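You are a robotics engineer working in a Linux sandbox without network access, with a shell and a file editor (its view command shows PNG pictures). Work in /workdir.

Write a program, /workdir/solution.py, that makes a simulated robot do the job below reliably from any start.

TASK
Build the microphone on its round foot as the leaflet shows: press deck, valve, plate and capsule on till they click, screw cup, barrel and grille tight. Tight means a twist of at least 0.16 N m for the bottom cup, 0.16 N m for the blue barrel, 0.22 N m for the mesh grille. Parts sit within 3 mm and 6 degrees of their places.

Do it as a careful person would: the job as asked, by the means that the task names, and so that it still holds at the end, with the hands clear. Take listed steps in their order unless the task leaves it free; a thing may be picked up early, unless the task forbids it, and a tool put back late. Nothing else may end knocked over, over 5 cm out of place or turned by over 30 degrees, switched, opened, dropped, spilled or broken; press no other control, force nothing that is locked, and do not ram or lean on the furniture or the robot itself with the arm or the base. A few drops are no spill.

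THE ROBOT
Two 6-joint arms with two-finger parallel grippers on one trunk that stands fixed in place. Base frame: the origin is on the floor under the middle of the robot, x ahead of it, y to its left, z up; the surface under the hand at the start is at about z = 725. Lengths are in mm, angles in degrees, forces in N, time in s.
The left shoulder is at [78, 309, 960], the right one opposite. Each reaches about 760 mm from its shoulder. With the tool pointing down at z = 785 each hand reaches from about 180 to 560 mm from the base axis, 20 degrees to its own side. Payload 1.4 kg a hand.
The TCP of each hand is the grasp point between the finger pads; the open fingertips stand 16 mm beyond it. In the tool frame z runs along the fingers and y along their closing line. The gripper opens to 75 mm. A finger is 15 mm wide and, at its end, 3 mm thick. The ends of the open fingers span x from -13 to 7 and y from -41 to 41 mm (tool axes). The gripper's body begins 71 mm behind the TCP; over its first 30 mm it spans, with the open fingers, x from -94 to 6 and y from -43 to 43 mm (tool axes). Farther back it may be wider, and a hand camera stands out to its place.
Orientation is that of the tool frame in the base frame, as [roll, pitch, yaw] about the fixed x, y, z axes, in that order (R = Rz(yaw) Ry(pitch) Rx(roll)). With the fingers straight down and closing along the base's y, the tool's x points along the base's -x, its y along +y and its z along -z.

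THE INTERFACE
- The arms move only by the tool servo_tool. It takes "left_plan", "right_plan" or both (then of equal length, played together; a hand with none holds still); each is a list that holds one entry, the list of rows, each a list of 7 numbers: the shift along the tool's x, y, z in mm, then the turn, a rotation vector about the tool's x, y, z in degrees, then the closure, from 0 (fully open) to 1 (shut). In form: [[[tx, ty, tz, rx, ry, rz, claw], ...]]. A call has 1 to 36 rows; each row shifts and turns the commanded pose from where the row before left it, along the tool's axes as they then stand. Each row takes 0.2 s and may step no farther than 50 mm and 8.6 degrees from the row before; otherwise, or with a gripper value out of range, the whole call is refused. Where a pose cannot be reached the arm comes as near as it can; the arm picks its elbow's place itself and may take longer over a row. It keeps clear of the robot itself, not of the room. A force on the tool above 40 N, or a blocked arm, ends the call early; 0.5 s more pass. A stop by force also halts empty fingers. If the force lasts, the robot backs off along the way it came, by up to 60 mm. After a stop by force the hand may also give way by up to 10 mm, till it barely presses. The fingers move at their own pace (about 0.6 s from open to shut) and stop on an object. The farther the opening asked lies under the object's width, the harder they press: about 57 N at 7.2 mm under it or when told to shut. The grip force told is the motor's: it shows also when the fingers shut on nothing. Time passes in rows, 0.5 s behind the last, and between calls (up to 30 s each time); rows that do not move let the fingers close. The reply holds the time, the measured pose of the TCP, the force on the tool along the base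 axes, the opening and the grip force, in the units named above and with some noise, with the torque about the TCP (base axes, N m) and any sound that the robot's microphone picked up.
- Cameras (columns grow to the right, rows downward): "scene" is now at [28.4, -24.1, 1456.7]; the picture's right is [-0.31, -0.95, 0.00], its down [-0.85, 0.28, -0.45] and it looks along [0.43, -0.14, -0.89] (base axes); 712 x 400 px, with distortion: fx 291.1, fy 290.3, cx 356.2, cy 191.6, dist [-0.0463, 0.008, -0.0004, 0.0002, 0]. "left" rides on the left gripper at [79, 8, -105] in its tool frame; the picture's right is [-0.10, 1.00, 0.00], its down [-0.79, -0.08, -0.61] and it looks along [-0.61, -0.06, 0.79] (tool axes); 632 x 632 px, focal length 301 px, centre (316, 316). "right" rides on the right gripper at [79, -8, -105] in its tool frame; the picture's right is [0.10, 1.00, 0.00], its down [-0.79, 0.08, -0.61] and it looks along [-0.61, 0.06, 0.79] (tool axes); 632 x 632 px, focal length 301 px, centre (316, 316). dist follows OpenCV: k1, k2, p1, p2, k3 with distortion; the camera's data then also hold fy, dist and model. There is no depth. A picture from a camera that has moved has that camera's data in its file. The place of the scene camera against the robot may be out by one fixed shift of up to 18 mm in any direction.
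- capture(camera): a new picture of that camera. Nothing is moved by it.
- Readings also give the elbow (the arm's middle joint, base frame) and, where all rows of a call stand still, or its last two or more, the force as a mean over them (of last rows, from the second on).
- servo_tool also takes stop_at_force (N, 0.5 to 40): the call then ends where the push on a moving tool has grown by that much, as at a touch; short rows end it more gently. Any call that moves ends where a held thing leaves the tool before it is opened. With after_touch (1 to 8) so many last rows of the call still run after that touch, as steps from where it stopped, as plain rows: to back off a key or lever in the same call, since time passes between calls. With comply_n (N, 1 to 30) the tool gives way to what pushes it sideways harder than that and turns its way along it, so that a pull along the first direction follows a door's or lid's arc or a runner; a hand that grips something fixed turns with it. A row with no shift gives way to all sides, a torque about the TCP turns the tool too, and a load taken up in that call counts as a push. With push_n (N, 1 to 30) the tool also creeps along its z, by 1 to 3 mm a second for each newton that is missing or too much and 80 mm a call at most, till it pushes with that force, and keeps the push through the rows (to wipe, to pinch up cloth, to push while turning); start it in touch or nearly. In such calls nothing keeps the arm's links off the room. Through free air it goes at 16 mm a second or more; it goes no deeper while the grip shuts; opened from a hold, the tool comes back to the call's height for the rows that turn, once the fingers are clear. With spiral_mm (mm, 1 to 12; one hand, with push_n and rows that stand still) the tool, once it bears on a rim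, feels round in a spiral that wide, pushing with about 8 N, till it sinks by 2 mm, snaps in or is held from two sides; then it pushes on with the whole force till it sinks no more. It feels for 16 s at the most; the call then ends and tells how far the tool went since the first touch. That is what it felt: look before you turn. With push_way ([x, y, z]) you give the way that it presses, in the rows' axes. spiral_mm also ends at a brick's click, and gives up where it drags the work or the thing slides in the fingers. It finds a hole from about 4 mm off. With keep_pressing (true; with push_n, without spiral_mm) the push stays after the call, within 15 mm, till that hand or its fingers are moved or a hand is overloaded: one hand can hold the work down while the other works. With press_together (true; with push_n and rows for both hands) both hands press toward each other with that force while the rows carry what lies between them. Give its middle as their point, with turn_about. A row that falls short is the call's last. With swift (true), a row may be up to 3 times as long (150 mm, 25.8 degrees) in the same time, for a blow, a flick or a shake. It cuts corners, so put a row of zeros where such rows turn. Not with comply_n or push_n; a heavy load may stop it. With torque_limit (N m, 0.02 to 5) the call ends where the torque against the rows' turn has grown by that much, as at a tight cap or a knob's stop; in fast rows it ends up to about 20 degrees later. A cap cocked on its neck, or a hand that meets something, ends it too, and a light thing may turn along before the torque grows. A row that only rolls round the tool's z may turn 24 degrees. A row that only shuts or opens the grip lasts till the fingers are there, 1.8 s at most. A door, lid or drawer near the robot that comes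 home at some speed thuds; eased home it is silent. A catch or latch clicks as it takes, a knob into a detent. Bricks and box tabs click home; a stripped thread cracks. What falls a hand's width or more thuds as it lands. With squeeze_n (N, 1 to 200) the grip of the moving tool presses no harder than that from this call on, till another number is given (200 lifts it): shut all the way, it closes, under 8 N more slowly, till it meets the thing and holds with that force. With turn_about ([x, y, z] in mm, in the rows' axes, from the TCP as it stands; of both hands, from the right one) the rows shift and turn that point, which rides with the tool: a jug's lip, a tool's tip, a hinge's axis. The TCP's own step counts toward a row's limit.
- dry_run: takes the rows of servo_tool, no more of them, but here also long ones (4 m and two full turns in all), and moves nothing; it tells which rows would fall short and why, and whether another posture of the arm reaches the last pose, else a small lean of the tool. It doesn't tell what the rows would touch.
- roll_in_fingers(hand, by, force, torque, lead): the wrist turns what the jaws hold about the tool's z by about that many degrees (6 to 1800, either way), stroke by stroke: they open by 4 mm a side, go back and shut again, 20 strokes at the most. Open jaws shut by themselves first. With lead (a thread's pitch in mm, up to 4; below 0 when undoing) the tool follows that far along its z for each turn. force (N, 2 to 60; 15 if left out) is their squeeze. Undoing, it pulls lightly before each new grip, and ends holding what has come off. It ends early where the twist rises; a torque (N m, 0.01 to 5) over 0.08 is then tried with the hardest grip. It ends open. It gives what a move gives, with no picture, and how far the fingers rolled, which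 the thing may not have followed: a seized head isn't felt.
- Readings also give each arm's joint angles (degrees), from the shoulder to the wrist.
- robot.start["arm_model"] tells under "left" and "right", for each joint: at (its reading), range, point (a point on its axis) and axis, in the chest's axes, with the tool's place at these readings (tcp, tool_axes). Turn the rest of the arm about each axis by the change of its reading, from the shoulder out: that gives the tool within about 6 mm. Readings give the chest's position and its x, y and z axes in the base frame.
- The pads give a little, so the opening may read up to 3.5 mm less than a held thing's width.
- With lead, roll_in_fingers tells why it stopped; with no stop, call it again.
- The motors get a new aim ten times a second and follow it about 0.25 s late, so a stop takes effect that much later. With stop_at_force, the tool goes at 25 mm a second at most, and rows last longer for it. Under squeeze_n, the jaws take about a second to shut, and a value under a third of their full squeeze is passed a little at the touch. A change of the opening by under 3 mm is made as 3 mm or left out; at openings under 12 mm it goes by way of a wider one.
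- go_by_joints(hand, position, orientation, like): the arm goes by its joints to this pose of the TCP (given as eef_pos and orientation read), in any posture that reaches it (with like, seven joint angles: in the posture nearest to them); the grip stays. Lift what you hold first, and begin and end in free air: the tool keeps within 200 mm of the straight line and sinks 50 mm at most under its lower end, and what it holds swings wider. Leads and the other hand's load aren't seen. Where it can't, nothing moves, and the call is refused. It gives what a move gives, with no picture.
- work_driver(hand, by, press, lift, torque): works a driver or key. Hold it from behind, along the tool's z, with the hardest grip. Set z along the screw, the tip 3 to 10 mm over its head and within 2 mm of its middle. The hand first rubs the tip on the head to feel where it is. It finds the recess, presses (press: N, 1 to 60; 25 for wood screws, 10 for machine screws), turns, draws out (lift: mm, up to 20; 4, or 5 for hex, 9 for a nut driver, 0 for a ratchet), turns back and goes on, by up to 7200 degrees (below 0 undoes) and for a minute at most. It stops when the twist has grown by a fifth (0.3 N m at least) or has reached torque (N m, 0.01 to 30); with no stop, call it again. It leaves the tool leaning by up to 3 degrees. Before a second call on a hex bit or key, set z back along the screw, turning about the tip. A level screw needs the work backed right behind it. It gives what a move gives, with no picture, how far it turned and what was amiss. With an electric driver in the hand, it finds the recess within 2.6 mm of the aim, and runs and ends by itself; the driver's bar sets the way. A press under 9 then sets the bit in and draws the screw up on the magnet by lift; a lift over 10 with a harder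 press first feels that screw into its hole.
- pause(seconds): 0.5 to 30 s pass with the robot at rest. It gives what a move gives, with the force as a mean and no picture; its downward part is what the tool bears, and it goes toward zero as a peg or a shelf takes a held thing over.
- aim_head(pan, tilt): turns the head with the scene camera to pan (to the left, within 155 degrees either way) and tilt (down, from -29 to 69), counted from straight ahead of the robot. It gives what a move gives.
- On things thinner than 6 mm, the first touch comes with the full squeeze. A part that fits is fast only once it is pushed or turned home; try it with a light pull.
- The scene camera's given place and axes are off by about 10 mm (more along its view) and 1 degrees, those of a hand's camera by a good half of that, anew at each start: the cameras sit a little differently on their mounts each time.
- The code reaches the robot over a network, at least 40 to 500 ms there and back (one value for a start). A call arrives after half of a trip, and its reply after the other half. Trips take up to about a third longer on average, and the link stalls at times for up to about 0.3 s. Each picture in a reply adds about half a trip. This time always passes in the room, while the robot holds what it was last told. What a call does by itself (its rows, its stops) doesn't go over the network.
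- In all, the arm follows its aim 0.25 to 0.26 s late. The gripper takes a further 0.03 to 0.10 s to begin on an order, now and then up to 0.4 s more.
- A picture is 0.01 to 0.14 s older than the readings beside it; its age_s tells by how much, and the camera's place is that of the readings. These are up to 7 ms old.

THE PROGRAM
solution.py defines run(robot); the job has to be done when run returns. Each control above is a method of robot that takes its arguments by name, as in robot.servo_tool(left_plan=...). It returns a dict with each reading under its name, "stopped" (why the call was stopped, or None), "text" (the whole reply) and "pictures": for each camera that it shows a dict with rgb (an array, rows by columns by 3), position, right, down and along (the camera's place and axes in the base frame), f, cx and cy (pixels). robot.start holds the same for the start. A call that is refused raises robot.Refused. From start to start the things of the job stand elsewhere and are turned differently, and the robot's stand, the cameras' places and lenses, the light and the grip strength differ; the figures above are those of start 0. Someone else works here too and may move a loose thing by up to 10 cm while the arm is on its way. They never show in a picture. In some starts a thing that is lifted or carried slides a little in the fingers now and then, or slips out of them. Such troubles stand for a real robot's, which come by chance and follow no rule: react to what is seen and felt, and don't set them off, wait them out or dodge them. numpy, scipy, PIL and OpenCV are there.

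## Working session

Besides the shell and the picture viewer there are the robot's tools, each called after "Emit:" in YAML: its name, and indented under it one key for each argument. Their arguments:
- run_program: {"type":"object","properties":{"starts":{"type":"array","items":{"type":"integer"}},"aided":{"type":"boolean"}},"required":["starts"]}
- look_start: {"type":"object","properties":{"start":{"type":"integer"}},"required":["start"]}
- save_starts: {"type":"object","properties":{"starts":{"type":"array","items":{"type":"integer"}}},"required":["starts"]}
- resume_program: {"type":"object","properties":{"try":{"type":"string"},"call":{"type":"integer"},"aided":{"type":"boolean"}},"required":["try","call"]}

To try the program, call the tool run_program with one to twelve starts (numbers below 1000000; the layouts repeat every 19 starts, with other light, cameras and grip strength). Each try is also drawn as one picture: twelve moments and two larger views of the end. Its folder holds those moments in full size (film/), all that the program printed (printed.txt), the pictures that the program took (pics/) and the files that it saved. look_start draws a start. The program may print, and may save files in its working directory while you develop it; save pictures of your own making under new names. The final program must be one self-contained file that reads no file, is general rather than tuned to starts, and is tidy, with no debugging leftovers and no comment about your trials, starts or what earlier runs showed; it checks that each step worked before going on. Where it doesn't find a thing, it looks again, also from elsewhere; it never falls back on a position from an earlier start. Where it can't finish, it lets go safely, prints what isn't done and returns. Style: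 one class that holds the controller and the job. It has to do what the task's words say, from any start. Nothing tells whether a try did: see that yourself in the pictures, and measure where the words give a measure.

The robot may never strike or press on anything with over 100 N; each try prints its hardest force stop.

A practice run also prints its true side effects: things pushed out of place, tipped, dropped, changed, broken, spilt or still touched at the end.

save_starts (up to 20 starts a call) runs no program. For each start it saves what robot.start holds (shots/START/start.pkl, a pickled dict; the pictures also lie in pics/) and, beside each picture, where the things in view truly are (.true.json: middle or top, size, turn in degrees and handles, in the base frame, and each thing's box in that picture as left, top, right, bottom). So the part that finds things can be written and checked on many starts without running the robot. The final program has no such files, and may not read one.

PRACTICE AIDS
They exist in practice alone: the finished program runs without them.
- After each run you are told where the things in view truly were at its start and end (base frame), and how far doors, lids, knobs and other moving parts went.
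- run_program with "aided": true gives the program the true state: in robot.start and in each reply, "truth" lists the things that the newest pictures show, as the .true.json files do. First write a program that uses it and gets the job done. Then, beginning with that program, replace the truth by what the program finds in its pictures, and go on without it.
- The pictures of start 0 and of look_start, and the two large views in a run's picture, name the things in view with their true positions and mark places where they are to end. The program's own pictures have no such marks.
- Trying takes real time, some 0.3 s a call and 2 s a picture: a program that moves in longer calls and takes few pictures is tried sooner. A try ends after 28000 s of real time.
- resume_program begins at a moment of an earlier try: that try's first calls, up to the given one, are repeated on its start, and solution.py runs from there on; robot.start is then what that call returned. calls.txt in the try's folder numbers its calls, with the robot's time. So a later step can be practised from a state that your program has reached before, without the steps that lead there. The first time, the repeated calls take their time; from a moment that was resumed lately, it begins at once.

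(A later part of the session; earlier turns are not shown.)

```bash
cd /workdir; cat src/m_find.py src/n_move.py
```

```text
    def cover(self, view, shape, pose):
        """Leaves what a shape covers in a view out of searches."""
        seen = inv(self.camera(view)) @ pose
        for body in shape:
            points = apply(seen, body_points(body))
            pixels = project(view, points[points[:, 2] > 10]).clip(-3000, 3000).astype(np.int32)
            if len(pixels) > 2 and not body.clear:
                cv2.fillConvexPoly(view.open, cv2.convexHull(pixels), 0)
                cv2.polylines(view.open, [cv2.convexHull(pixels)], True, 0, 3)

    def prepare(self, view, name):
        """Marks the pixels that may show a thing: they have its colours and show nothing known."""
        view.open = np.pad(np.ones((2 * view.centre - 9).astype(int)[::-1], np.uint8), 5)
        for hand in HANDS:
            self.cover(view, view.grippers[hand], self.tool(hand, view.q[hand]))
        for other, thing in self.things.items():
            if other not in (name, "board") and thing.holder != name and not thing.lost:
                self.cover(view, thing.shape, self.pose(other))
        rim = apply(inv(self.camera(view)) @ self.pose("board"), SHAPES["board"][0].edges[:, :3] + [[[0, 0, 0]], [[0, 0, -12]]])
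        for u, v in project(view, rim[in_picture(view, rim)]).astype(int).tolist():
            cv2.circle(view.open, (u, v), 4, 0, -1)
        pixels, free = self.pixels_of(view, apply(self.pose("board"), np.mgrid[-140:141:20, -330:331:20, 12:13].T))
        arm = self.arms[view.hand]
        if free.sum() > 40:
            arm.blue = np.median(view.rgb[pixels][free], 0).astype(np.float32) + 10
        if name != "grille":
            view.odds = colour_odds(view, LOOKS[name][0], arm.blue)

    def at_rest(self, name, states):
        """Resting poses from x, y, heading, tilt, roll and the tip over the board's edge; and which are near that edge."""
        thing, board = model_of(name), self.pose("board")
        x, y, yaw, tilt, roll, tip = states.T
        local = apply(inv(board), np.c_[x, y, 0 * x])[:, :2]
        beyond = np.abs(local) - [150, 340]
        outward = heading(np.sign(local) * (beyond == beyond.max(1)[:, None])) + heading(board[:3, 0])
        at_edge = np.abs(beyond.max(1)) < thing.radius
        R = (turn("z", outward) @ turn("y", tip.clip(0, 50) * at_edge) @ turn("z", yaw - outward)
             @ turn("x", tilt) @ turn("z", roll * (tilt == 90) * (name == "deck")))
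        poses = frame(R, np.c_[x, y, 0 * x] - R @ thing.middle)
        hull = apply(inv(board) @ poses, thing.hull)
        floor = 12 * (1 - (np.abs(hull[..., :2]) - [150, 340]).max(-1) / 2).clip(0, 1)
        return rise((floor - hull[..., 2]).max(1)) @ poses, at_edge

    def likeliest(self, name, views, spots):
        """The resting pose near the spots that fits the views best, found by rounds of random tries."""
        random, thing = self.random, model_of(name)
        tilts = LOOKS[name][1] + LOOKS[name][2] * (name in self.handled)
        views = [view_for(view, name) for view in views]
        for view in views:
            self.prepare(view, name)
        backs = [inv(self.camera(view)) for view in views]
        evidence, count, window = -1, 0.3, (int(0.6 * thing.radius) + 30 * (name == "ring") + 5,) * 2
        for view, back in zip(views, backs):
            pixels = pixel_indices(view, project(view, apply(back, spots)))
            evidence += np.log(cv2.blur(view.odds * view.open, window)[pixels] + 0.02) * view.open[pixels]
            count += view.open[pixels]
        odds, n = np.exp(2.5 * evidence / count), 6000
        states = np.c_[spots[random.choice(len(spots), n, p=odds / odds.sum()), :2] + random.normal(0, 5, (n, 2)),
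                       random.uniform(0, 360, n), random.choice(tilts, n), random.uniform(0, 360, n),
                       random.uniform(-45, 45, n)]
        for stage, size in enumerate((5, 3, 2, 1.5, 1, 0.7, 0)):
            poses, at_edge = self.at_rest(name, states)
            edges, edge_weight, colour, colour_weight = sum(
                template_scores(view, name, back @ poses, 2.5 if stage < 3 else 1) for view, back in zip(views, backs))
            scores = edges / (edge_weight + 0.3) + 0.25 * colour / (colour_weight + 0.3) - 0.015 * at_edge * (states[:, 5] > 0)
            order = np.argsort(-scores)
            if not size:
                pose = poses[order[0]]
                firm = pose[2, 2] > 0.999 and not at_edge[order[0]] and name not in ("valve", "card")
                doubt = ([2.5, 2.5, 0.4], [0.5, 0.5, 4]) if firm else ([3, 3, 2], 5)
                return Record(pose=pose, doubt=level_spread(pose, thing.middle, *doubt), score=scores[order[0]])
            kinds = np.unique(np.round(states[order, :4] / [14, 14, 90, 30]), axis=0, return_index=True)[1]
            best = states[order[np.sort(kinds)[:100 // 2 ** stage + 3]]]
            tries = random.normal(0, size, (1200 // len(best), *best.shape)) * ([1, 1, 0, 0, 0, 0] + np.array([0, 0, 70, 0, 70, 70]) / thing.radius)
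            states = np.r_[best, (best + tries).reshape(-1, 6)]

    def spots(self, around=(0, 0), reach=np.inf, spared=0):
        """Points over the board and the table in front of it, within a reach of a place but not right at it."""
        x, y = self.pose("board")[:2, 3]
        spots = np.mgrid[196:x + 140:6, y - 420:y + 421:6, TABLE_Z + 23:TABLE_Z + 24].reshape(3, -1).T
        spots = spots[shape_distance(CLUTTER, apply(inv(self.pose("board")), spots), 30) > 20]
        distances = length(spots[:, :2] - around[:2])
        return spots[(distances < reach + distances.min()) & (distances >= spared)]

    def find(self, name, views, spots):
        """Searches the views for a thing; True if the best guess is good enough."""
        found = self.likeliest(name, views, spots)
        if name in self.fitted:
            found.pose[:3, :3] = self.pose(name)[:3, :3]
        self.set_thing(name, found.pose, found.doubt)
        self.last_score = found.score
        self.pins *= name != "valve"
        near = sorted(views, key=lambda view: length(self.middle(name) - self.camera(view)[:3, 3]))[:6]
        seen = any([self.observe(self.revisit(view), name) for view in near])
        self.things[name].lost = found.score < (0.15 if seen else 0.25)
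        return not self.things[name].lost

    def reconsider(self, view, name):
        """Takes up a pose near by that fits a close view clearly better than the estimate; True if there is one."""
        thing, back = self.things[name], inv(self.camera(view))
        rival = self.likeliest(name, [view], self.spots(self.middle(name), 125))
        fit = match(view_for(view, name), thing.shape, back @ rival.pose, rival.doubt, self.blockers(view, name))
        self.rival = rival.score, fit and fit.score
        if not fit or rival.score < 0.15 or fit.score < view.found.get(name, 0.23) + 0.07:
            return False
        self.set_thing(name, rival.pose @ nudge(fit.x), rival.doubt)
        self.observe(view, name)
        self.pins *= name != "valve"
        return True

    def weigh_ends(self, view):
        """Adds to the evidence that the valve's pins are at the end where its estimate has them."""
        seen, blockers = inv(self.camera(view)) @ self.pose("valve"), self.blockers(view, "valve")
        fits = [match(view, SHAPES["valve"], pose, level_spread(pose, END_FOR_END[:3, 3] / 2, 1.5, 2), blockers)
                for pose in (seen, seen @ END_FOR_END)]
        if all(fits):
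            broadside = np.sin(lean(inv(seen)[:3, 3]) * RAD) ** 2
            self.pins += broadside * (pin_evidence(view, seen) + 15 * (fits[0].score - fits[1].score))

    def check_pins(self, view):
        """Turns the estimate of a lying valve end for end if the evidence is against it; True if so."""
        thing = self.things["valve"]
        if thing.pose[2, 2] > 0.7:
            self.pins = 5
        if self.pins >= 0:
            return False
        self.pins, pose = -self.pins, thing.pose @ END_FOR_END
        self.set_thing("valve", pose, level_spread(pose, thing.middle, 2, 3))
        self.observe(view, "valve")
        return True

    def check_guides(self, view):
        """Turns the estimate of the deck to where a view from above shows its guides, if that is clearly elsewhere."""
        seen, blockers, scores = inv(self.camera(view)) @ self.pose("deck"), self.blockers(view, "deck"), []
        for pose in seen @ spin(np.arange(0, 360, 6)):
            points, directions, weights = visible_edges(view, SHAPES["deck"], pose, blockers)
            normals = edge_normals(apply(pose, points), directions @ pose[:3, :3].T)
            weights = weights * (points[:, 2] > 15.6)
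            scores.append(map_scores(view, project(view, apply(pose, points)), normals, 1) @ weights / (weights.sum() + 10))
            if scores[0] > 0.15:
                return
        if max(scores) > max(0.15, 2 * scores[0]):
            self.stack("deck", self.pose("deck") @ spin(6 * np.argmax(scores)), spread([0.7, 0.7, 1], [1.5, 1.5, 3]))
            self.observe(view, "deck")
    # ------------------------------------------------------------ keeping clear

    def balls(self, hand, q, width):
        """The middles and radii of balls that cover the arm; the fingers' come first."""
        frames = [self.base(hand) @ T for T in link_frames(hand, q + self.bent(hand, q))]
        finger = FINGER_BALLS + [0, width / 2, 0, 0]
        local = np.vstack([finger, finger * [1, -1, 1, 1], HAND_BALLS])
        middles = [apply(frames[-1], local[:, :3])] + [apply(frames[k], np.array([p])) for k, p, _ in ARM_BALLS]
        return np.concatenate(middles, -2), np.r_[local[:, 3], [radius for _, _, radius in ARM_BALLS]]

    def room_at(self, points, skip=(), limit=85):
        """The distance of points from the table, the trunk and all things that aren't held."""
        room = np.minimum(points[..., 2] - TABLE_Z, shape_distance(TRUNK, points, limit))
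        low, high = points.reshape(-1, 3).min(0), points.reshape(-1, 3).max(0)
        for name, thing in self.things.items():
            if name in skip or thing.holder in HANDS or thing.lost:
                continue
            middle = self.middle(name)
            if length(middle - middle.clip(low, high)) < limit + thing.radius:
                distance = shape_distance(thing.shape, apply(inv(self.pose(name)), points), limit)
                room = np.minimum(room, distance - 1.5 * (name != "board"))
        return room

    def clearance(self, hand, q, width, skip=(), carried=None):
        """How far the arm, and points that ride on the tool, are from all obstacles at each posture."""
        room, reachable = np.full(q.shape[:-1], -50.0), joint_room(q) > 3
        if reachable.any():
            middles, radii = self.balls(hand, q[reachable], width)
            if carried is not None:
                middles = np.concatenate([middles, apply(self.tool(hand, q[reachable]), carried)], -2)
                radii = np.r_[radii, np.zeros(len(carried))]
            room[reachable] = np.minimum((self.room_at(middles, skip) - radii).min(-1), 30)
        return room

    def apart(self, hand, q, other_q):
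        """How near the arm comes to the other arm, at each of its postures."""
        own, own_radii = self.balls(hand, q, 75)
        other, other_radii = self.balls(OTHER[hand], other_q, 75)
        distances = length(own[..., None, :] - other.reshape(-1, 3)) - own_radii[:, None]
        return (distances - np.resize(other_radii, distances.shape[-1])).min((-1, -2))

    def route(self, hand, goal, width):
        """A short path of postures to the goal; it goes round the other arm only while that holds something."""
        arm, other = self.arms[hand], self.arms[OTHER[hand]]
        carried = apply(self.things[arm.held].pose, self.things[arm.held].skin) if arm.held else None
        random = np.random.default_rng(0)
        choices = [np.array([arm.q, goal])]
        for k in range(480):
            vias = arm.q + np.outer([[0.5], [0, 1], [0.2, 0.8]][k % 3], goal - arm.q)
            lift = (REST[hand] - vias) * [0, 1, 1, 1, 0.5, 0] if k % 2 else np.array([0, -35, 7, 18, 0, 0])
            vias += lift * random.random((len(vias), 1)) + random.normal(0, 18 * random.random(), vias.shape) * [1, 1, 1.2, 1.5, 0.5, 1]
            choices.append(np.array([arm.q, *np.clip(vias, LIMITS[0] + 6, LIMITS[1] - 6), goal]))
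        choices.sort(key=lambda corners: length(np.diff(corners, axis=0) * [1, 1, 1, 0.7, 0.5, 0.3]).sum())
        best, best_margin = None, -np.inf
        for corners in choices:
            path = fill(corners, 3)
            room = self.clearance(hand, path, width, carried=carried)
            if other.held:
                room = np.minimum(room, self.apart(hand, path, other.q) - ARMS_APART + 22)
            gone = np.cumsum(np.r_[0, length(np.diff(self.tool(hand, path)[:, :3, 3], axis=0))])
            wanted = np.minimum(np.minimum(room[0] + gone / 6, room[-1] + (gone[-1] - gone) / 6) - 2, 22)
            if (room - wanted).min() > best_margin:
                best, best_margin = path, (room - wanted).min()
            if best_margin >= 0:
                break
        if best_margin < -8:
            raise RuntimeError(f"the {hand} hand finds no clear way")
        return best

    # ------------------------------------------------------------ moving

    def send(self, hand, aims, still=0, **options):
        """Leads the commanded pose through joint aims; False if the robot stopped or fell short."""
        arm = self.arms[hand]
        track = [forward(hand, arm.aim)]
        for pose in (forward(hand, aim) for aim in aims):
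            step = gap(track[-1], pose)
            n = int(max(length(step[:3]) / 49.5, length(step[3:]) / RAD / 8.5)) + 1
            track += list(blend(track[-1], pose, np.arange(1, n + 1) / n))
        track += track[-1:] * still
        rows = [[*(gap(a, b).reshape(2, 3) @ a[:3, :3] / [[1], [RAD]]).ravel().tolist(), arm.closure]
                for a, b in zip(track, track[1:])]
        arm.aim = aims[-1] if len(aims) else arm.aim
        for k in range(0, len(rows), 36):
            self.read(self.robot.servo_tool(**{hand + "_plan": [rows[k:k + 36]]}, **options))
            short = re.search(r"out of reach\D*(\d+)", self.reply["text"])
            if self.reply["stopped"] or short:
                arm.aim = arm.motors if self.reply["stopped"] else inverse(hand, track[k + int(short[1])], np.inf)
                arm.way, self.in_step = np.zeros(6), None
            self.mind_grip(hand)
            if self.reply["stopped"] or short:
                return False
        return True

    def mind_grip(self, hand):
        """Reads from the opening whether a held part is gone, squeezed or has shifted."""
        arm = self.arms[hand]
        if arm.held and arm.width < 0.5 * arm.held_width - 0.2:
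            name, arm.held, arm.load = arm.held, None, 0
            self.lose(name, "has slipped out of the fingers")
        if arm.held and PARTS[arm.held].give:
            thing = self.things[arm.held]
            thing.shape = squeezed(arm.held, unit(thing.pose[1, :3] * [1, 1, 0]), arm.width)
        if arm.held and arm.closure == 1 and abs(arm.width - arm.held_width) > 3:
            arm.held_width = arm.width
            self.loosen(arm.held, 10, 10)

    def get_in_step(self, hand):
        """Sets the commanded pose outright, in free air: rows only change it, and either arm's halt resets it."""
        if self.in_step == hand:
            return
        arm = self.arms[hand]
        aim = arm.q + self.lead(hand, arm.q, np.zeros(6))
        T = forward(hand, aim)
        angles = Rotation.from_matrix(T[:3, :3]).as_euler("xyz", degrees=True)
        with suppress(self.robot.Refused):
            self.read(self.robot.go_by_joints(hand=hand, position=T[:3, 3].tolist(), orientation=angles.tolist(),
                                              like=self.reply[hand + "_joint angles"]))
            arm.aim, arm.way, self.in_step = aim, np.zeros(6), hand

    def lead(self, hand, q, way):
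        """How far the aim has to lead the soft joints to bear the load and to keep them sliding a way."""
        arm = self.arms[hand]
        bearing = joint_torques(hand, q, arm.load_point, UP * arm.load) / STIFFNESS
        friction = FRICTION + 0.13 * np.abs(bearing) * (arm.load > 0)
        return bearing + friction * way + np.eye(6)[1] * (0.013 * max(q[1], 0) * way[1] - 0.28)

    def follow(self, hand, path, still=0, smoothly=True, loads=None, **options):
        """Moves along postures; smoothly keeps what the aims stand off their usual lead at the start."""
        arm, aims, last = self.arms[hand], [], self.arms[hand].q
        bias = (arm.aim - arm.q - self.lead(hand, arm.q, arm.way)).clip(-0.4, 0.4) * smoothly
        for k, q in enumerate(path):
            moves = np.abs(q - last) > 0.1
            arm.way, last = np.where(moves, np.sign(q - last), arm.way), np.where(moves, q, last)
            arm.load, bias = arm.load if loads is None else loads[k], bias * np.where(moves, 0.5, 1)
            aims.append(q + bias + self.lead(hand, q, arm.way))
            arm.q = np.where(np.abs(q - path[-1]) > 0.7, q, arm.q)
        return self.send(hand, aims, still, **options)

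    def make_way(self, hand, path):
        """Sends the other arm to its rest if it stands in the way."""
        other = OTHER[hand]
        if not self.arms[other].held and self.apart(hand, path[::2], self.arms[other].q).min() < ARMS_APART:
            self.get_in_step(other)
            self.follow(other, paced(other, self.route(other, REST[other], self.arms[other].width), 45))

    def travel(self, hand, goal, opening=None):
        """Goes to a posture through free air, with the other arm out of the way."""
        arm = self.arms[hand]
        for _ in range(2):
            path = self.route(hand, goal, max(arm.width, opening or 0))
            self.make_way(hand, path)
            self.get_in_step(hand)
            if opening is not None:
                arm.closure = 1 - opening / 75
            if self.follow(hand, paced(hand, path, 45), still=2, smoothly=False):
                return True
            self.line(hand, rise(25) @ self.tool(hand))
        raise RuntimeError(f"the {hand} hand is held up on its way")

    def line(self, hand, T, step=20, still=2, **options):
        """Moves the tool straight to a pose, in rows of about a step."""
        start = self.tool(hand)
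        n = int(max(length(gap(start, T)[:3]) / 5, length(gap(start, T)[3:]) / RAD / 2)) + 2
        path = self.joints_for(hand, blend(start, T, np.linspace(0, 1, n)))
        path = path[np.minimum.accumulate(joint_room(path)) > 1]
        return len(path) > 1 and self.follow(hand, paced(hand, path, step), still, **options)

    def step_joints(self, hand, steps):
        """Turns some joints a little; the others stay stuck in their friction."""
        arm = self.arms[hand]
        way = np.where(steps != 0, np.sign(steps), arm.way)
        slack, arm.way = 0.9 * (self.lead(hand, arm.q, way) - self.lead(hand, arm.q, arm.way)), way
        return self.send(hand, [arm.aim + slack + steps], still=2)

    def corrections(self, hand, T, point, dipping):
        """The joint steps toward a pose, sparing the jerky joints, and how far off the point is without them.

        When dipping, the shoulder's step is still to come, and what it will make good isn't counted."""
        here = self.tool(hand)
        about = adjoint(frame(p=-apply(here, point)))
        weights = np.r_[1, 1, 1 if dipping else 0.7, 1.1 / RAD, 1.1 / RAD, 0.8 / RAD]
        slopes = weights[:, None] * (about @ twists(hand, self.arms[hand].q).T * RAD)
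        miss = weights * np.r_[apply(T - here, point), gap(here, T)[3:]]
        options = []
        for used in np.ndindex(2, 2, 2):
            used = np.r_[used, 1, 1, 1] + np.eye(6)[1] * dipping > 0
            steps = np.linalg.lstsq(slopes * used, miss, rcond=1e-3)[0] * used
            options.append((length(miss - slopes @ steps) ** 2 + JERKINESS ** 2 @ used, steps))
        steps = min(options, key=lambda option: option[0])[1]
        left = miss - slopes[:, 1] * steps[1] * dipping
        return steps, max(length(left[:3]), length(left[3:]) / 2.5)

    def settle(self, hand, T, within, point=np.zeros(3), tries=6, dipping=False):
        """Brings a point of the tool to where it would be at the pose, unless it is blocked; gives the steps left."""
        arm = self.arms[hand]
        for k in range(tries + 1):
            steps, miss = self.corrections(hand, T, point, dipping)
            blocked = np.abs(arm.aim - arm.motors - self.lead(hand, arm.q, arm.way)).max() > 2.5
            if k == tries or miss < within * (1 + k / 8) or blocked:
                return steps
            steps[1] *= not dipping
            self.step_joints(hand, 0.9 * steps.clip(-3, 3) * (np.abs(steps) > [0.1, 0.1, 0.1, 0.07, 0.1, 0.5]))

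    def dip(self, hand, T, point, beyond):
        """Lines up from just above a pose, then comes down on it by the shoulder alone, which keeps the line."""
        arm, reach = self.arms[hand], length((T[:3, 3] - SHOULDERS[hand])[:2])
        step = max(self.settle(hand, T, 0.45, point, 8, dipping=True)[1] + beyond / reach / RAD, 0.1)
        arm.way = np.eye(6)[1]
        start = arm.motors + self.lead(hand, arm.q, arm.way)
        self.send(hand, start + np.outer([0, 0.4, 0.7, 1], arm.way * step), still=2)

    def grip(self, hand, opening, squeeze=200):
        self.arms[hand].closure = float(np.clip(1 - opening / 75, 0, 1))
        self.send(hand, [], still=1, squeeze_n=squeeze)
        return self.arms[hand].width
```

```bash
cd /workdir; cat src/p_hand.py
```

```text
    # ------------------------------------------------------------ taking and putting down

    def look(self, hand, *names):
        """Takes a picture, and learns from the named things and those near by."""
        view = self.photograph(hand)
        eye = self.camera(view)[:3, 3]
        self.observe(view, hand)
        others = [n for n, t in self.things.items() if n not in (*names, "board") and not (t.lost or t.holder)]
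        for name in sorted(others, key=lambda n: length(self.middle(n) - eye))[:3]:
            self.observe(view, name, least=0.45)
        for name in names:
            self.observe(view, name)
            if self.things[name].holder != "foot":
                self.mind_slide(view, name)
            elif name == "deck" and name not in self.fitted and lean(eye - self.middle(name)) < 55:
                self.check_guides(view)
            if name == "valve" and name in view.found and name not in self.fitted:
                self.weigh_ends(view)
        return view

    def mind_slide(self, view, name):
        """Follows a thing that fits the view clearly better some way off its estimate, or sunk or swung in the hand."""
        thing, doubt, score = self.things[name], self.slide_doubt(name, 4, 8), view.found.get(name, 0.3)
        best, kept = (score + 0.08, thing.pose, None), thing.pose
        tries = [(kept, doubt, 0)] + [(kept, 0, 0)] * (name not in view.found)
        if thing.holder == view.hand and score < 0.45:
            down = -self.tool(view.hand)[2, :3] * [1, 0, 1]
            tries += [(frame(turn("y", angle), drop * down) @ kept, doubt, 0.08)
                      for drop in (0, 14, 28) for angle in (0, -25, 25) if drop or angle]
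        for thing.pose, more, handicap in tries:
            fit = self.compare(view, name, more)
            if fit and fit.score - handicap > best[0]:
                best = fit.score - handicap, thing.pose, fit
        _, thing.pose, fit = best
        if fit:
            self.add_doubt(name, doubt + np.outer(fit.x, fit.x))
            self.learn(view, name, fit)

    def slide_doubt(self, name, shift, angle):
        """The covariance of a slide of a thing on its support, or between the fingers."""
        thing = self.things[name]
        if thing.holder not in HANDS:
            return level_spread(self.pose(name), thing.middle, [shift, shift, 0], [0, 0, angle])
        to_thing = adjoint(inv(thing.pose))
        return to_thing @ spread(shift * np.array([1, 0.1, 1]), angle * np.array([0.2, 1, 0.3])) @ to_thing.T

    def loosen(self, name, shift, angle):
        self.add_doubt(name, self.slide_doubt(name, shift, angle))

    def sight(self, hand, name):
        """Measures a thing from near by; False if it turns out to lie quite otherwise than thought."""
        thing = self.things[name]
        self.loosen(name, 2 * (not thing.holder), 2)
        view = self.look(hand, name)
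        if thing.holder:
            return True
        moved = self.reconsider(view, name)
        if name not in view.found:
            self.lose(name, "isn't where it was")
        return not (name == "valve" and self.check_pins(view) or moved)

    def lose(self, name, why):
        """Gives up the estimate of a thing, which has to be sought anew."""
        self.set_thing(name, self.pose(name), spread(30, 30))
        self.things[name].lost = True
        raise RuntimeError(f"the {name} {why}")

    def approach(self, name, pick):
        """Comes close over a thing; False if that shows that the pick doesn't suit."""
        hand = pick.hand
        self.travel(hand, self.joints_for(hand, rise(55) @ self.pose(name) @ pick.grasp), pick.opening)
        if not self.sight(hand, name):
            return False
        self.line(hand, rise(20) @ self.pose(name) @ pick.grasp)
        return self.sight(hand, name)

    def pinch(self, name, pick):
        hand, arm, part = pick.hand, self.arms[pick.hand], PARTS[name]
        self.line(hand, rise(5) @ self.pose(name) @ pick.grasp, step=12)
        self.settle(hand, rise(4) @ self.pose(name) @ pick.grasp, 2, tries=2)
        self.line(hand, self.pose(name) @ pick.grasp, step=4)
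        self.settle(hand, self.pose(name) @ pick.grasp, 1)
        off = gap(np.eye(4), inv(self.tool(hand)) @ self.pose(name) @ pick.grasp)
        self.handled.add(name)
        width = self.grip(hand, (part.width - part.give) * (part.give > 0), part.squeeze)
        if not max(part.width - part.give - 5, 0.35) < width < part.width + 3:
            self.let_go(hand, pick.opening)
            self.lose(name, "isn't between the fingers")
        arm.taken_from, arm.grasp = self.pose(name), pick.grasp
        self.set_thing(name, nudge(off * [1, 0, 1, 0, 1, 0]) @ inv(pick.grasp), np.zeros((6, 6)), hand)
        self.loosen(name, 1.2, 2)
        arm.held, arm.held_width, arm.load_point = name, width, np.zeros(3)

    def take(self, name, pick):
        self.pinch(name, pick)
        self.line(pick.hand, rise(55) @ self.tool(pick.hand))
        if not self.check_hold(pick.hand):
            raise RuntimeError(f"the {name} doesn't lie right in the fingers")

    def check_hold(self, hand):
        """Measures how the held thing lies between the fingers; False if it isn't to be made out."""
        name = self.arms[hand].held
        for shift, angle in ((0.5, 1), (4, 10)):
            self.loosen(name, shift, angle)
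            if name in self.look(hand, name).found:
                return True
        return False

    def lean_on(self, hand, force, q=None):
        """Sets the downward force of the held part or fingertips, from a posture or else from where the arm is."""
        arm = self.arms[hand]
        drift = slice(arm.slot + 24, arm.slot + 30)
        self.cov[drift, drift] += DRIFT * (max(force, -arm.load) / 6) ** 2
        arm.load, arm.load_point = -force, self.things[arm.held].pose[:3, 3] if arm.held else FINGERTIP
        arm.way = np.sign(joint_torques(hand, arm.q, arm.load_point, -force * UP)) * [0, 1, 1, 0, 0, 0]
        change = (arm.motors if q is None else q) + self.lead(hand, arm.q, arm.way) - arm.aim
        n = int(np.abs(change).max() / 2) + 1
        return self.send(hand, [arm.aim + change * (k + 1) / n for k in range(n)])

    def let_go(self, hand, opening, height=45):
        """Opens the fingers and lifts them clear."""
        self.arms[hand].held, self.arms[hand].load = None, 0
        self.grip(hand, opening)
        self.line(hand, rise(height) @ self.tool(hand))

    def put_down(self, name, pose):
        hand, thing = self.things[name].holder, self.things[name]
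        self.travel(hand, self.joints_for(hand, rise(40) @ pose @ inv(thing.pose)))
        self.check_hold(hand)
        if self.line(hand, rise(8) @ pose @ inv(thing.pose), step=8, stop_at_force=20):
            self.settle(hand, rise(7) @ pose @ inv(thing.pose), 2.5, tries=2)
            self.line(hand, rise(-3) @ pose @ inv(thing.pose), step=5)
        self.lean_on(hand, 0)
        self.leave(name, pose)

    def leave(self, name, pose, doubt=2):
        """Lets go of a thing that has come to rest on the table about as meant."""
        hand, thing = self.things[name].holder, self.things[name]
        rest = frame(p=(self.middle(name) - apply(pose, thing.middle)) * [1, 1, 0]) @ pose
        self.set_thing(name, rest, level_spread(rest, thing.middle, [doubt, doubt, 0.1], [0.1, 0.1, 3]))
        self.let_go(hand, min(75, PARTS[name].width + 16))
        self.sight(hand, name)

    # ------------------------------------------------------------ fitting parts

    def watch(self, hand, target, work):
        """Puts an idle hand where its camera sees a point from the side, clear of the other arm's postures."""
        arm, worker = self.arms[hand], OTHER[hand]
        toward = heading(target - SHOULDERS[hand])
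        q = np.random.default_rng(0).uniform([toward - 70, -50, -30, -60, -75, -105], [toward + 70, 60, 75, 78, 75, 105],
                                             (40000, 6))
        q = np.vstack([arm.q, q[joint_room(q) > 8]])
        cameras = self.base(hand) @ forward(hand, q + arm.errors[1]) @ MOUNTS[hand]
        rays, own_ray = target - cameras[:, :3, 3], target - apply(self.tool(worker, work[0]), MOUNTS[worker][:3, 3])
        aside = lean(rays + 18 * UP, cameras[:, :3, 2])
        cost = (length(rays) / 15 + (np.abs(lean(rays) - 100) - 10).clip(0) / 4 + np.abs(q - arm.q).max(1) / 25
                + 6 * np.cos((heading(rays) - heading(own_ray)) * RAD) ** 2 + (aside - 18).clip(0) / 3)
        cost[0] -= 3
        order = np.flatnonzero((aside < 32) & (length(rays) < 400) & (length(rays) > 160))
        order = order[np.argsort(cost[order])]
        for group in np.array_split(order, len(order) // 60 + 1):
            group = group[self.apart(hand, q[group], work) > ARMS_APART]
            for k in group[self.clearance(hand, q[group], 75) > 25]:
                eye = cameras[k, :3, 3]
                probes = target + 28 * unit((eye - target) * [1, 1, 0]) + np.outer([-15, 0, 12], UP)
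                hands = (inv(self.tool(hand, q[k])), 75), (inv(self.tool(worker, work[0])), self.arms[worker].width)
                if not any(hidden(gripper(width), apply(T, probes), apply(T, eye)).any() for T, width in hands):
                    with suppress(RuntimeError):
                        return k == 0 or self.travel(hand, q[k], 75)
        return self.travel(hand, REST[hand], 75)

    def look_at_work(self, *names):
        """Measures the stack and parts at it with both cameras; gives the best score of all that was seen."""
        first, second = (self.look(hand, *self.fitted, *names).found for hand in HANDS)
        return {name: max(first.get(name, 0), second.get(name, 0)) for name in {*first, *second}}

    def seat(self, name):
        """The seat that is nearest to the part's present pose."""
        seats = self.seats(name)
        seat = seats[(seats[:, :3, 0] @ self.pose(name)[:3, 0]).argmax()]
        return seat if name == "card" else seat @ spin(heading((inv(seat) @ self.pose(name))[:3, 0]))

    def tool_at_seat(self, name, height):
        return self.seat(name) @ rise(height) @ inv(self.things[name].pose)

    def work_postures(self, name):
        """The easiest seat for the held part, and the arm's postures over it, on it, pressing and turning."""
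        part, hand, grasp = PARTS[name], self.things[name].holder, inv(self.things[name].pose)
        seats, strains = self.seats(name), self.seat_strain(name, hand, grasp, -3)
        for reach in range(STROKE // 10 if part.joint == "screw" else 0, -1, -1):
            costs = np.max([np.roll(strains, k) for k in range(reach + 1)], 0)
            if costs.min() < np.inf:
                seat = seats[costs.argmin()]
                q = self.joints_for(hand, seat @ rise(np.array([part.entry + 4, part.over + HEADROOM, 0])) @ grasp)
                on = self.joints_for(hand, seats[strains < np.inf][::2] @ grasp) if reach else q[2:]
                pressing = on + joint_torques(hand, on, inv(grasp)[:3, 3], -max(part.push + 2, 14) * UP) / STIFFNESS
                return seat, np.r_[q, on, pressing]
        raise RuntimeError(f"the {hand} hand can't reach the seat of the {name}")

    def offset(self, name):
        """How far a part is from its seat."""
        return self.pose(name)[:3, 3] - self.seat(name)[:3, 3]

    def is_in(self, name, rim):
        """Whether a part has got past a rim of its fit; the valve stands safely only once it has clicked."""
        if name == "valve" or PARTS[name].on not in self.fitted:
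            return self.fast
        return length(self.offset(name)[:2]) < 4.5 and self.offset(name)[2] < rim - 2.5

    def lies_well(self, name):
        """Whether the held part is the right way round and hasn't slid far; the card has to do as it is."""
        thing = self.things[name]
        slide = thing.pose @ self.arms[thing.holder].grasp
        slid = length(slide[:3, 3]) > 8 or lean(slide[:3, 2]) > 12
        return name == "card" or not (slid or name == "valve" and self.pins < 0)

    def bring(self, name):
        """Brings the held part over its seat, with the other hand's camera looking on."""
        part, thing, hand = PARTS[name], self.things[name], self.things[name].holder
        seat, work = self.work_postures(name)
        self.travel(hand, work[1])
        self.watch(OTHER[hand], apply(seat, UP * part.entry), work)
        self.get_in_step(hand)
        self.loosen(name, 0.5, 1)
        self.loosen("foot", 1, 0)
        found = self.look_at_work(name)
        if not any(found.get(fitted, 0) > (0.3 if k < 2 else 0.5) for k, fitted in enumerate(self.fitted)):
            self.lose("foot", "isn't where it was")
        if not (name in found or self.check_hold(hand)) or not self.lies_well(name):
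            raise RuntimeError(f"the {name} doesn't lie right in the fingers")
        if part.over > part.entry + 8:
            self.line(hand, self.tool_at_seat(name, part.over + 5))
            self.look_at_work(name)
            self.settle(hand, self.tool_at_seat(name, part.over + 4), 1, thing.pose[:3, 3])

    def enter(self, name, rim):
        """Lowers the held part past a rim; where it comes down on that, it is lifted and tried a little aside."""
        part, thing, hand = PARTS[name], self.things[name], self.things[name].holder
        forces, depth = ((4, 9, 13, 17, 20), -2) if name == "valve" else ((4, 9)[:1 + (part.push > 0)], rim - 2.5)
        above = rim + (8 if name == "card" else 5)
        for peck in PECKS:
            self.line(hand, self.tool_at_seat(name, above), step=10)
            self.look_at_work(name)
            shift = self.seat(name)[:3, :3] @ peck
            self.dip(hand, frame(p=shift) @ self.tool_at_seat(name, rim), thing.pose[:3, 3], 2.5)
            if self.is_in(name, rim) or length((self.offset(name) - shift)[:2]) < 2:
                self.line(hand, self.tool_at_seat(name, rim - 7), step=3)
                for force in forces:
                    if not self.fast and self.offset(name)[2] > depth and self.can_bear(hand, force):
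                        self.lean_on(hand, force)
                        self.wiggle(hand)
                self.loosen(name, 1, 2)
                self.look_at_work(name)
                if self.fast or self.is_in(name, rim):
                    return
                self.lean_on(hand, 0)
            self.line(hand, self.tool_at_seat(name, above + 3), step=10)
            self.look_at_work(name)
        raise RuntimeError(f"the {name} doesn't go in")

    def can_bear(self, hand, force):
        """Whether the wrist can press with a force; where it gives too far, it counts as blocked."""
        arm = self.arms[hand]
        return wrist_bend(hand, arm.q, self.things[arm.held].pose[:3, 3] if arm.held else FINGERTIP, force) < 14.5

    def wiggle(self, hand):
        """Rocks the wrist gently all round."""
        arm, angles = self.arms[hand], np.arange(16) * np.pi / 4
        middle = arm.aim - self.lead(hand, arm.q, arm.way) + self.lead(hand, arm.q, arm.way * [1, 1, 1, 0, 0, 1])
        circle = np.c_[np.zeros((16, 3)), np.cos(angles), 1.2 * np.sin(angles), 0 * angles]
        arm.way = arm.way * [1, 1, 1, 0, 0, 1]
        self.send(hand, [*(middle + circle * np.sin(np.linspace(0.6, 2.6, 16))[:, None] * 1.5), middle], still=1)

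    def lower(self, name):
        """Slides a part that has entered down as far as it goes with little force."""
        part, hand = PARTS[name], self.things[name].holder
        self.line(hand, self.tool_at_seat(name, min(part.thread, self.offset(name)[2] - 1)), step=6)
        self.lean_on(hand, part.push if part.joint == "push" else 4)
        self.wiggle(hand)

    def press(self, hand, name, grasp, most):
        """Presses harder and harder, square to the seat, till the part clicks or the force is the most."""
        for force in range(10, most + 1, 4):
            square = self.seat(name) @ grasp
            q = self.joints_for(hand, rise(self.tool(hand)[2, 3] - square[2, 3]) @ square)
            if self.fast or not (self.can_bear(hand, force) and self.lean_on(hand, force, q)):
                break

    def press_on_top(self, name):
        """Presses a part that lies loose in its fit home with the fingertips."""
        *point, opening = PARTS[name].top
        grasps = frame(p=point) @ spin(np.arange(0, 360, 15)) @ frame(DOWN) @ frame(p=-FINGERTIP)

        def top():
            return self.seat(name) @ rise(max(self.offset(name)[2], 0))
        costs = np.array([self.strain(hand, top() @ grasps, opening, (4, 12, 25), (name,) * (name != "deck")) for hand in HANDS])
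        if costs.min() == np.inf:
            raise RuntimeError(f"no hand gets over the {name}")
        hand, grasp = HANDS[costs.min(1).argmin()], grasps[costs.min(0).argmin()]
        self.travel(OTHER[hand], REST[OTHER[hand]], 75)
        self.travel(hand, self.joints_for(hand, rise(25) @ top() @ grasp), opening)
        self.look(hand, *self.fitted, name)
        self.line(hand, rise(7) @ top() @ grasp, step=10)
        self.look(hand, *self.fitted, name)
        self.dip(hand, top() @ grasp, FINGERTIP, 2.5)
        self.press(hand, name, grasp, PARTS[name].push + 10)
        self.lean_on(hand, 0)
        self.line(hand, rise(25) @ self.tool(hand))
        self.stack(name, top(), spread([0.7, 0.7, PARTS[name].entry / 3], [1.5, 1.5, 3]))
        self.grip(hand, 75)
        self.look(hand, *self.fitted, name)

    def arc(self, name, way, height):
        """Postures that carry the held part's grasp round its axis, for a stroke or as far as the arm goes."""
        hand = self.things[name].holder
        poses = self.seat(name) @ spin(way * np.r_[2, np.arange(7.5, STROKE + 1, 7.5)]) @ rise(height)
        path = self.joints_for(hand, poses @ inv(self.things[name].pose))
        free = ((joint_room(path) > 5) & (self.clearance(hand, path, 60, self.fitted) > -3)
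                & (self.apart(hand, path, self.arms[OTHER[hand]].q) > ARMS_APART - 20))
        return path[np.minimum.accumulate(np.r_[True, free[1:]])]

    def screw(self, name):
        """Turns the held part stroke by stroke; where the twist rises, it is tightened in a fresh grip."""
        part, hand = PARTS[name], self.things[name].holder
        height, limit = min(self.offset(name)[2], part.thread), 0.33
        for _ in range(30):
            self.lean_on(hand, 9)
            start = self.tool(hand)
            free = self.follow(hand, self.arc(name, -1, self.offset(name)[2]), still=1, torque_limit=limit)
            turned = (heading((inv(start) @ self.tool(hand))[:3, 0]) + 90) % 360 - 90
            self.stroke_done(name, turned)
            height = max(height - PITCH * turned / 360, 0)
            self.lean_on(hand, 0)
            if self.offset(name)[2] > part.thread + 4:
                raise RuntimeError(f"the {name} isn't down on its thread")
            self.grip(hand, part.width + 12)
            if not free:
                self.get_in_step(hand)
                self.loosen("foot", 2, 0)
                self.look_at_work()
            back = self.arc(name, 1, height)[:None if free or height > 1 else 4]
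            self.follow(hand, back, still=2)
            self.settle(hand, self.tool(hand, back[-1]), 1.2, tries=3)
            self.grip(hand, 0)
            if not free:
                self.fast, limit = self.tighten(hand), min(limit + 0.04, TWIST)
                if self.fast:
                    return

    def tighten(self, hand):
        """Winds the twist up slowly, bearing down so that the foot stays; True if the thread stands it."""
        self.lean_on(hand, 14)
        aim = self.arms[hand].aim
        for roll in np.arange(2, 10):
            self.send(hand, [aim + np.eye(6)[5] * roll], still=2)
            self.twist_done(hand, roll)
            twist = self.reply[hand + "_torque"][2]
            if twist > TWIST or roll >= 5 and twist < TWIST / 3:
                break
        return twist > 0.75 * TWIST

    def stroke_done(self, name, turned):
        pass

    def twist_done(self, hand, roll):
        pass

    def stack(self, name, pose, doubt):
        self.set_thing(name, inv(self.pose("foot")) @ pose, doubt, "foot")

    def release(self, name):
        """Leaves a part on the stack and measures how it sits there."""
        hand = self.things[name].holder
        self.lean_on(hand, 0)
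        rest = self.seat(name) @ rise(max(self.offset(name)[2], 0))
        self.stack(name, rest, spread([0.7, 0.7, 2], [1.5, 1.5, 3]))
        self.fell = False
        self.let_go(hand, min(75, PARTS[name].width + 12), 25)
        if (name not in self.look_at_work(name) or self.fell) and not self.fast:
            self.lose(name, "isn't to be seen in its fit")

    def retake(self, name):
        """Takes a part that is in its fit, but not home, straight from above."""
        picks = self.picks(name, self.pose(name))
        if not picks:
            raise RuntimeError(f"no hand can take the {name}")
        pick = min(picks, key=lambda pick: pick.cost + 2 * abs(pick.slant))
        self.approach(name, pick)
        self.pinch(name, pick)

    def confirm(self, name):
        """Checks that a part is home; one that is fast there has its place for sure."""
        joint = PARTS[name].joint
        seated = length(self.offset(name)) < 3 and lean(self.pose(name)[:3, 2]) < 6
        if not {"click": self.fast, "screw": self.fast and seated}.get(joint, seated):
            self.fast = False
            raise RuntimeError(f"the {name} isn't home")
        if joint in ("click", "screw"):
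            self.stack(name, self.seat(name), spread(0.15, [0.2, 0.2, 2]))
        self.fitted.append(name)
        self.fast = False

    def mount(self, name):
        """Fits a part, from wherever an earlier try has left it."""
        part, thing = PARTS[name], self.things[name]
        if not thing.holder:
            self.fetch(name)
        if thing.holder in HANDS:
            self.bring(name)
            self.fast = False
            for rim in part.rims:
                self.enter(name, rim)
        elif not (self.fast or part.top):
            self.retake(name)
        if thing.holder in HANDS:
            if not self.fast:
                self.lower(name)
            if part.joint == "click":
                self.press(thing.holder, name, inv(thing.pose), 26)
            if part.joint == "screw":
                self.screw(name)
            self.release(name)
        if part.top and not self.fast:
            self.press_on_top(name)
        self.confirm(name)
```

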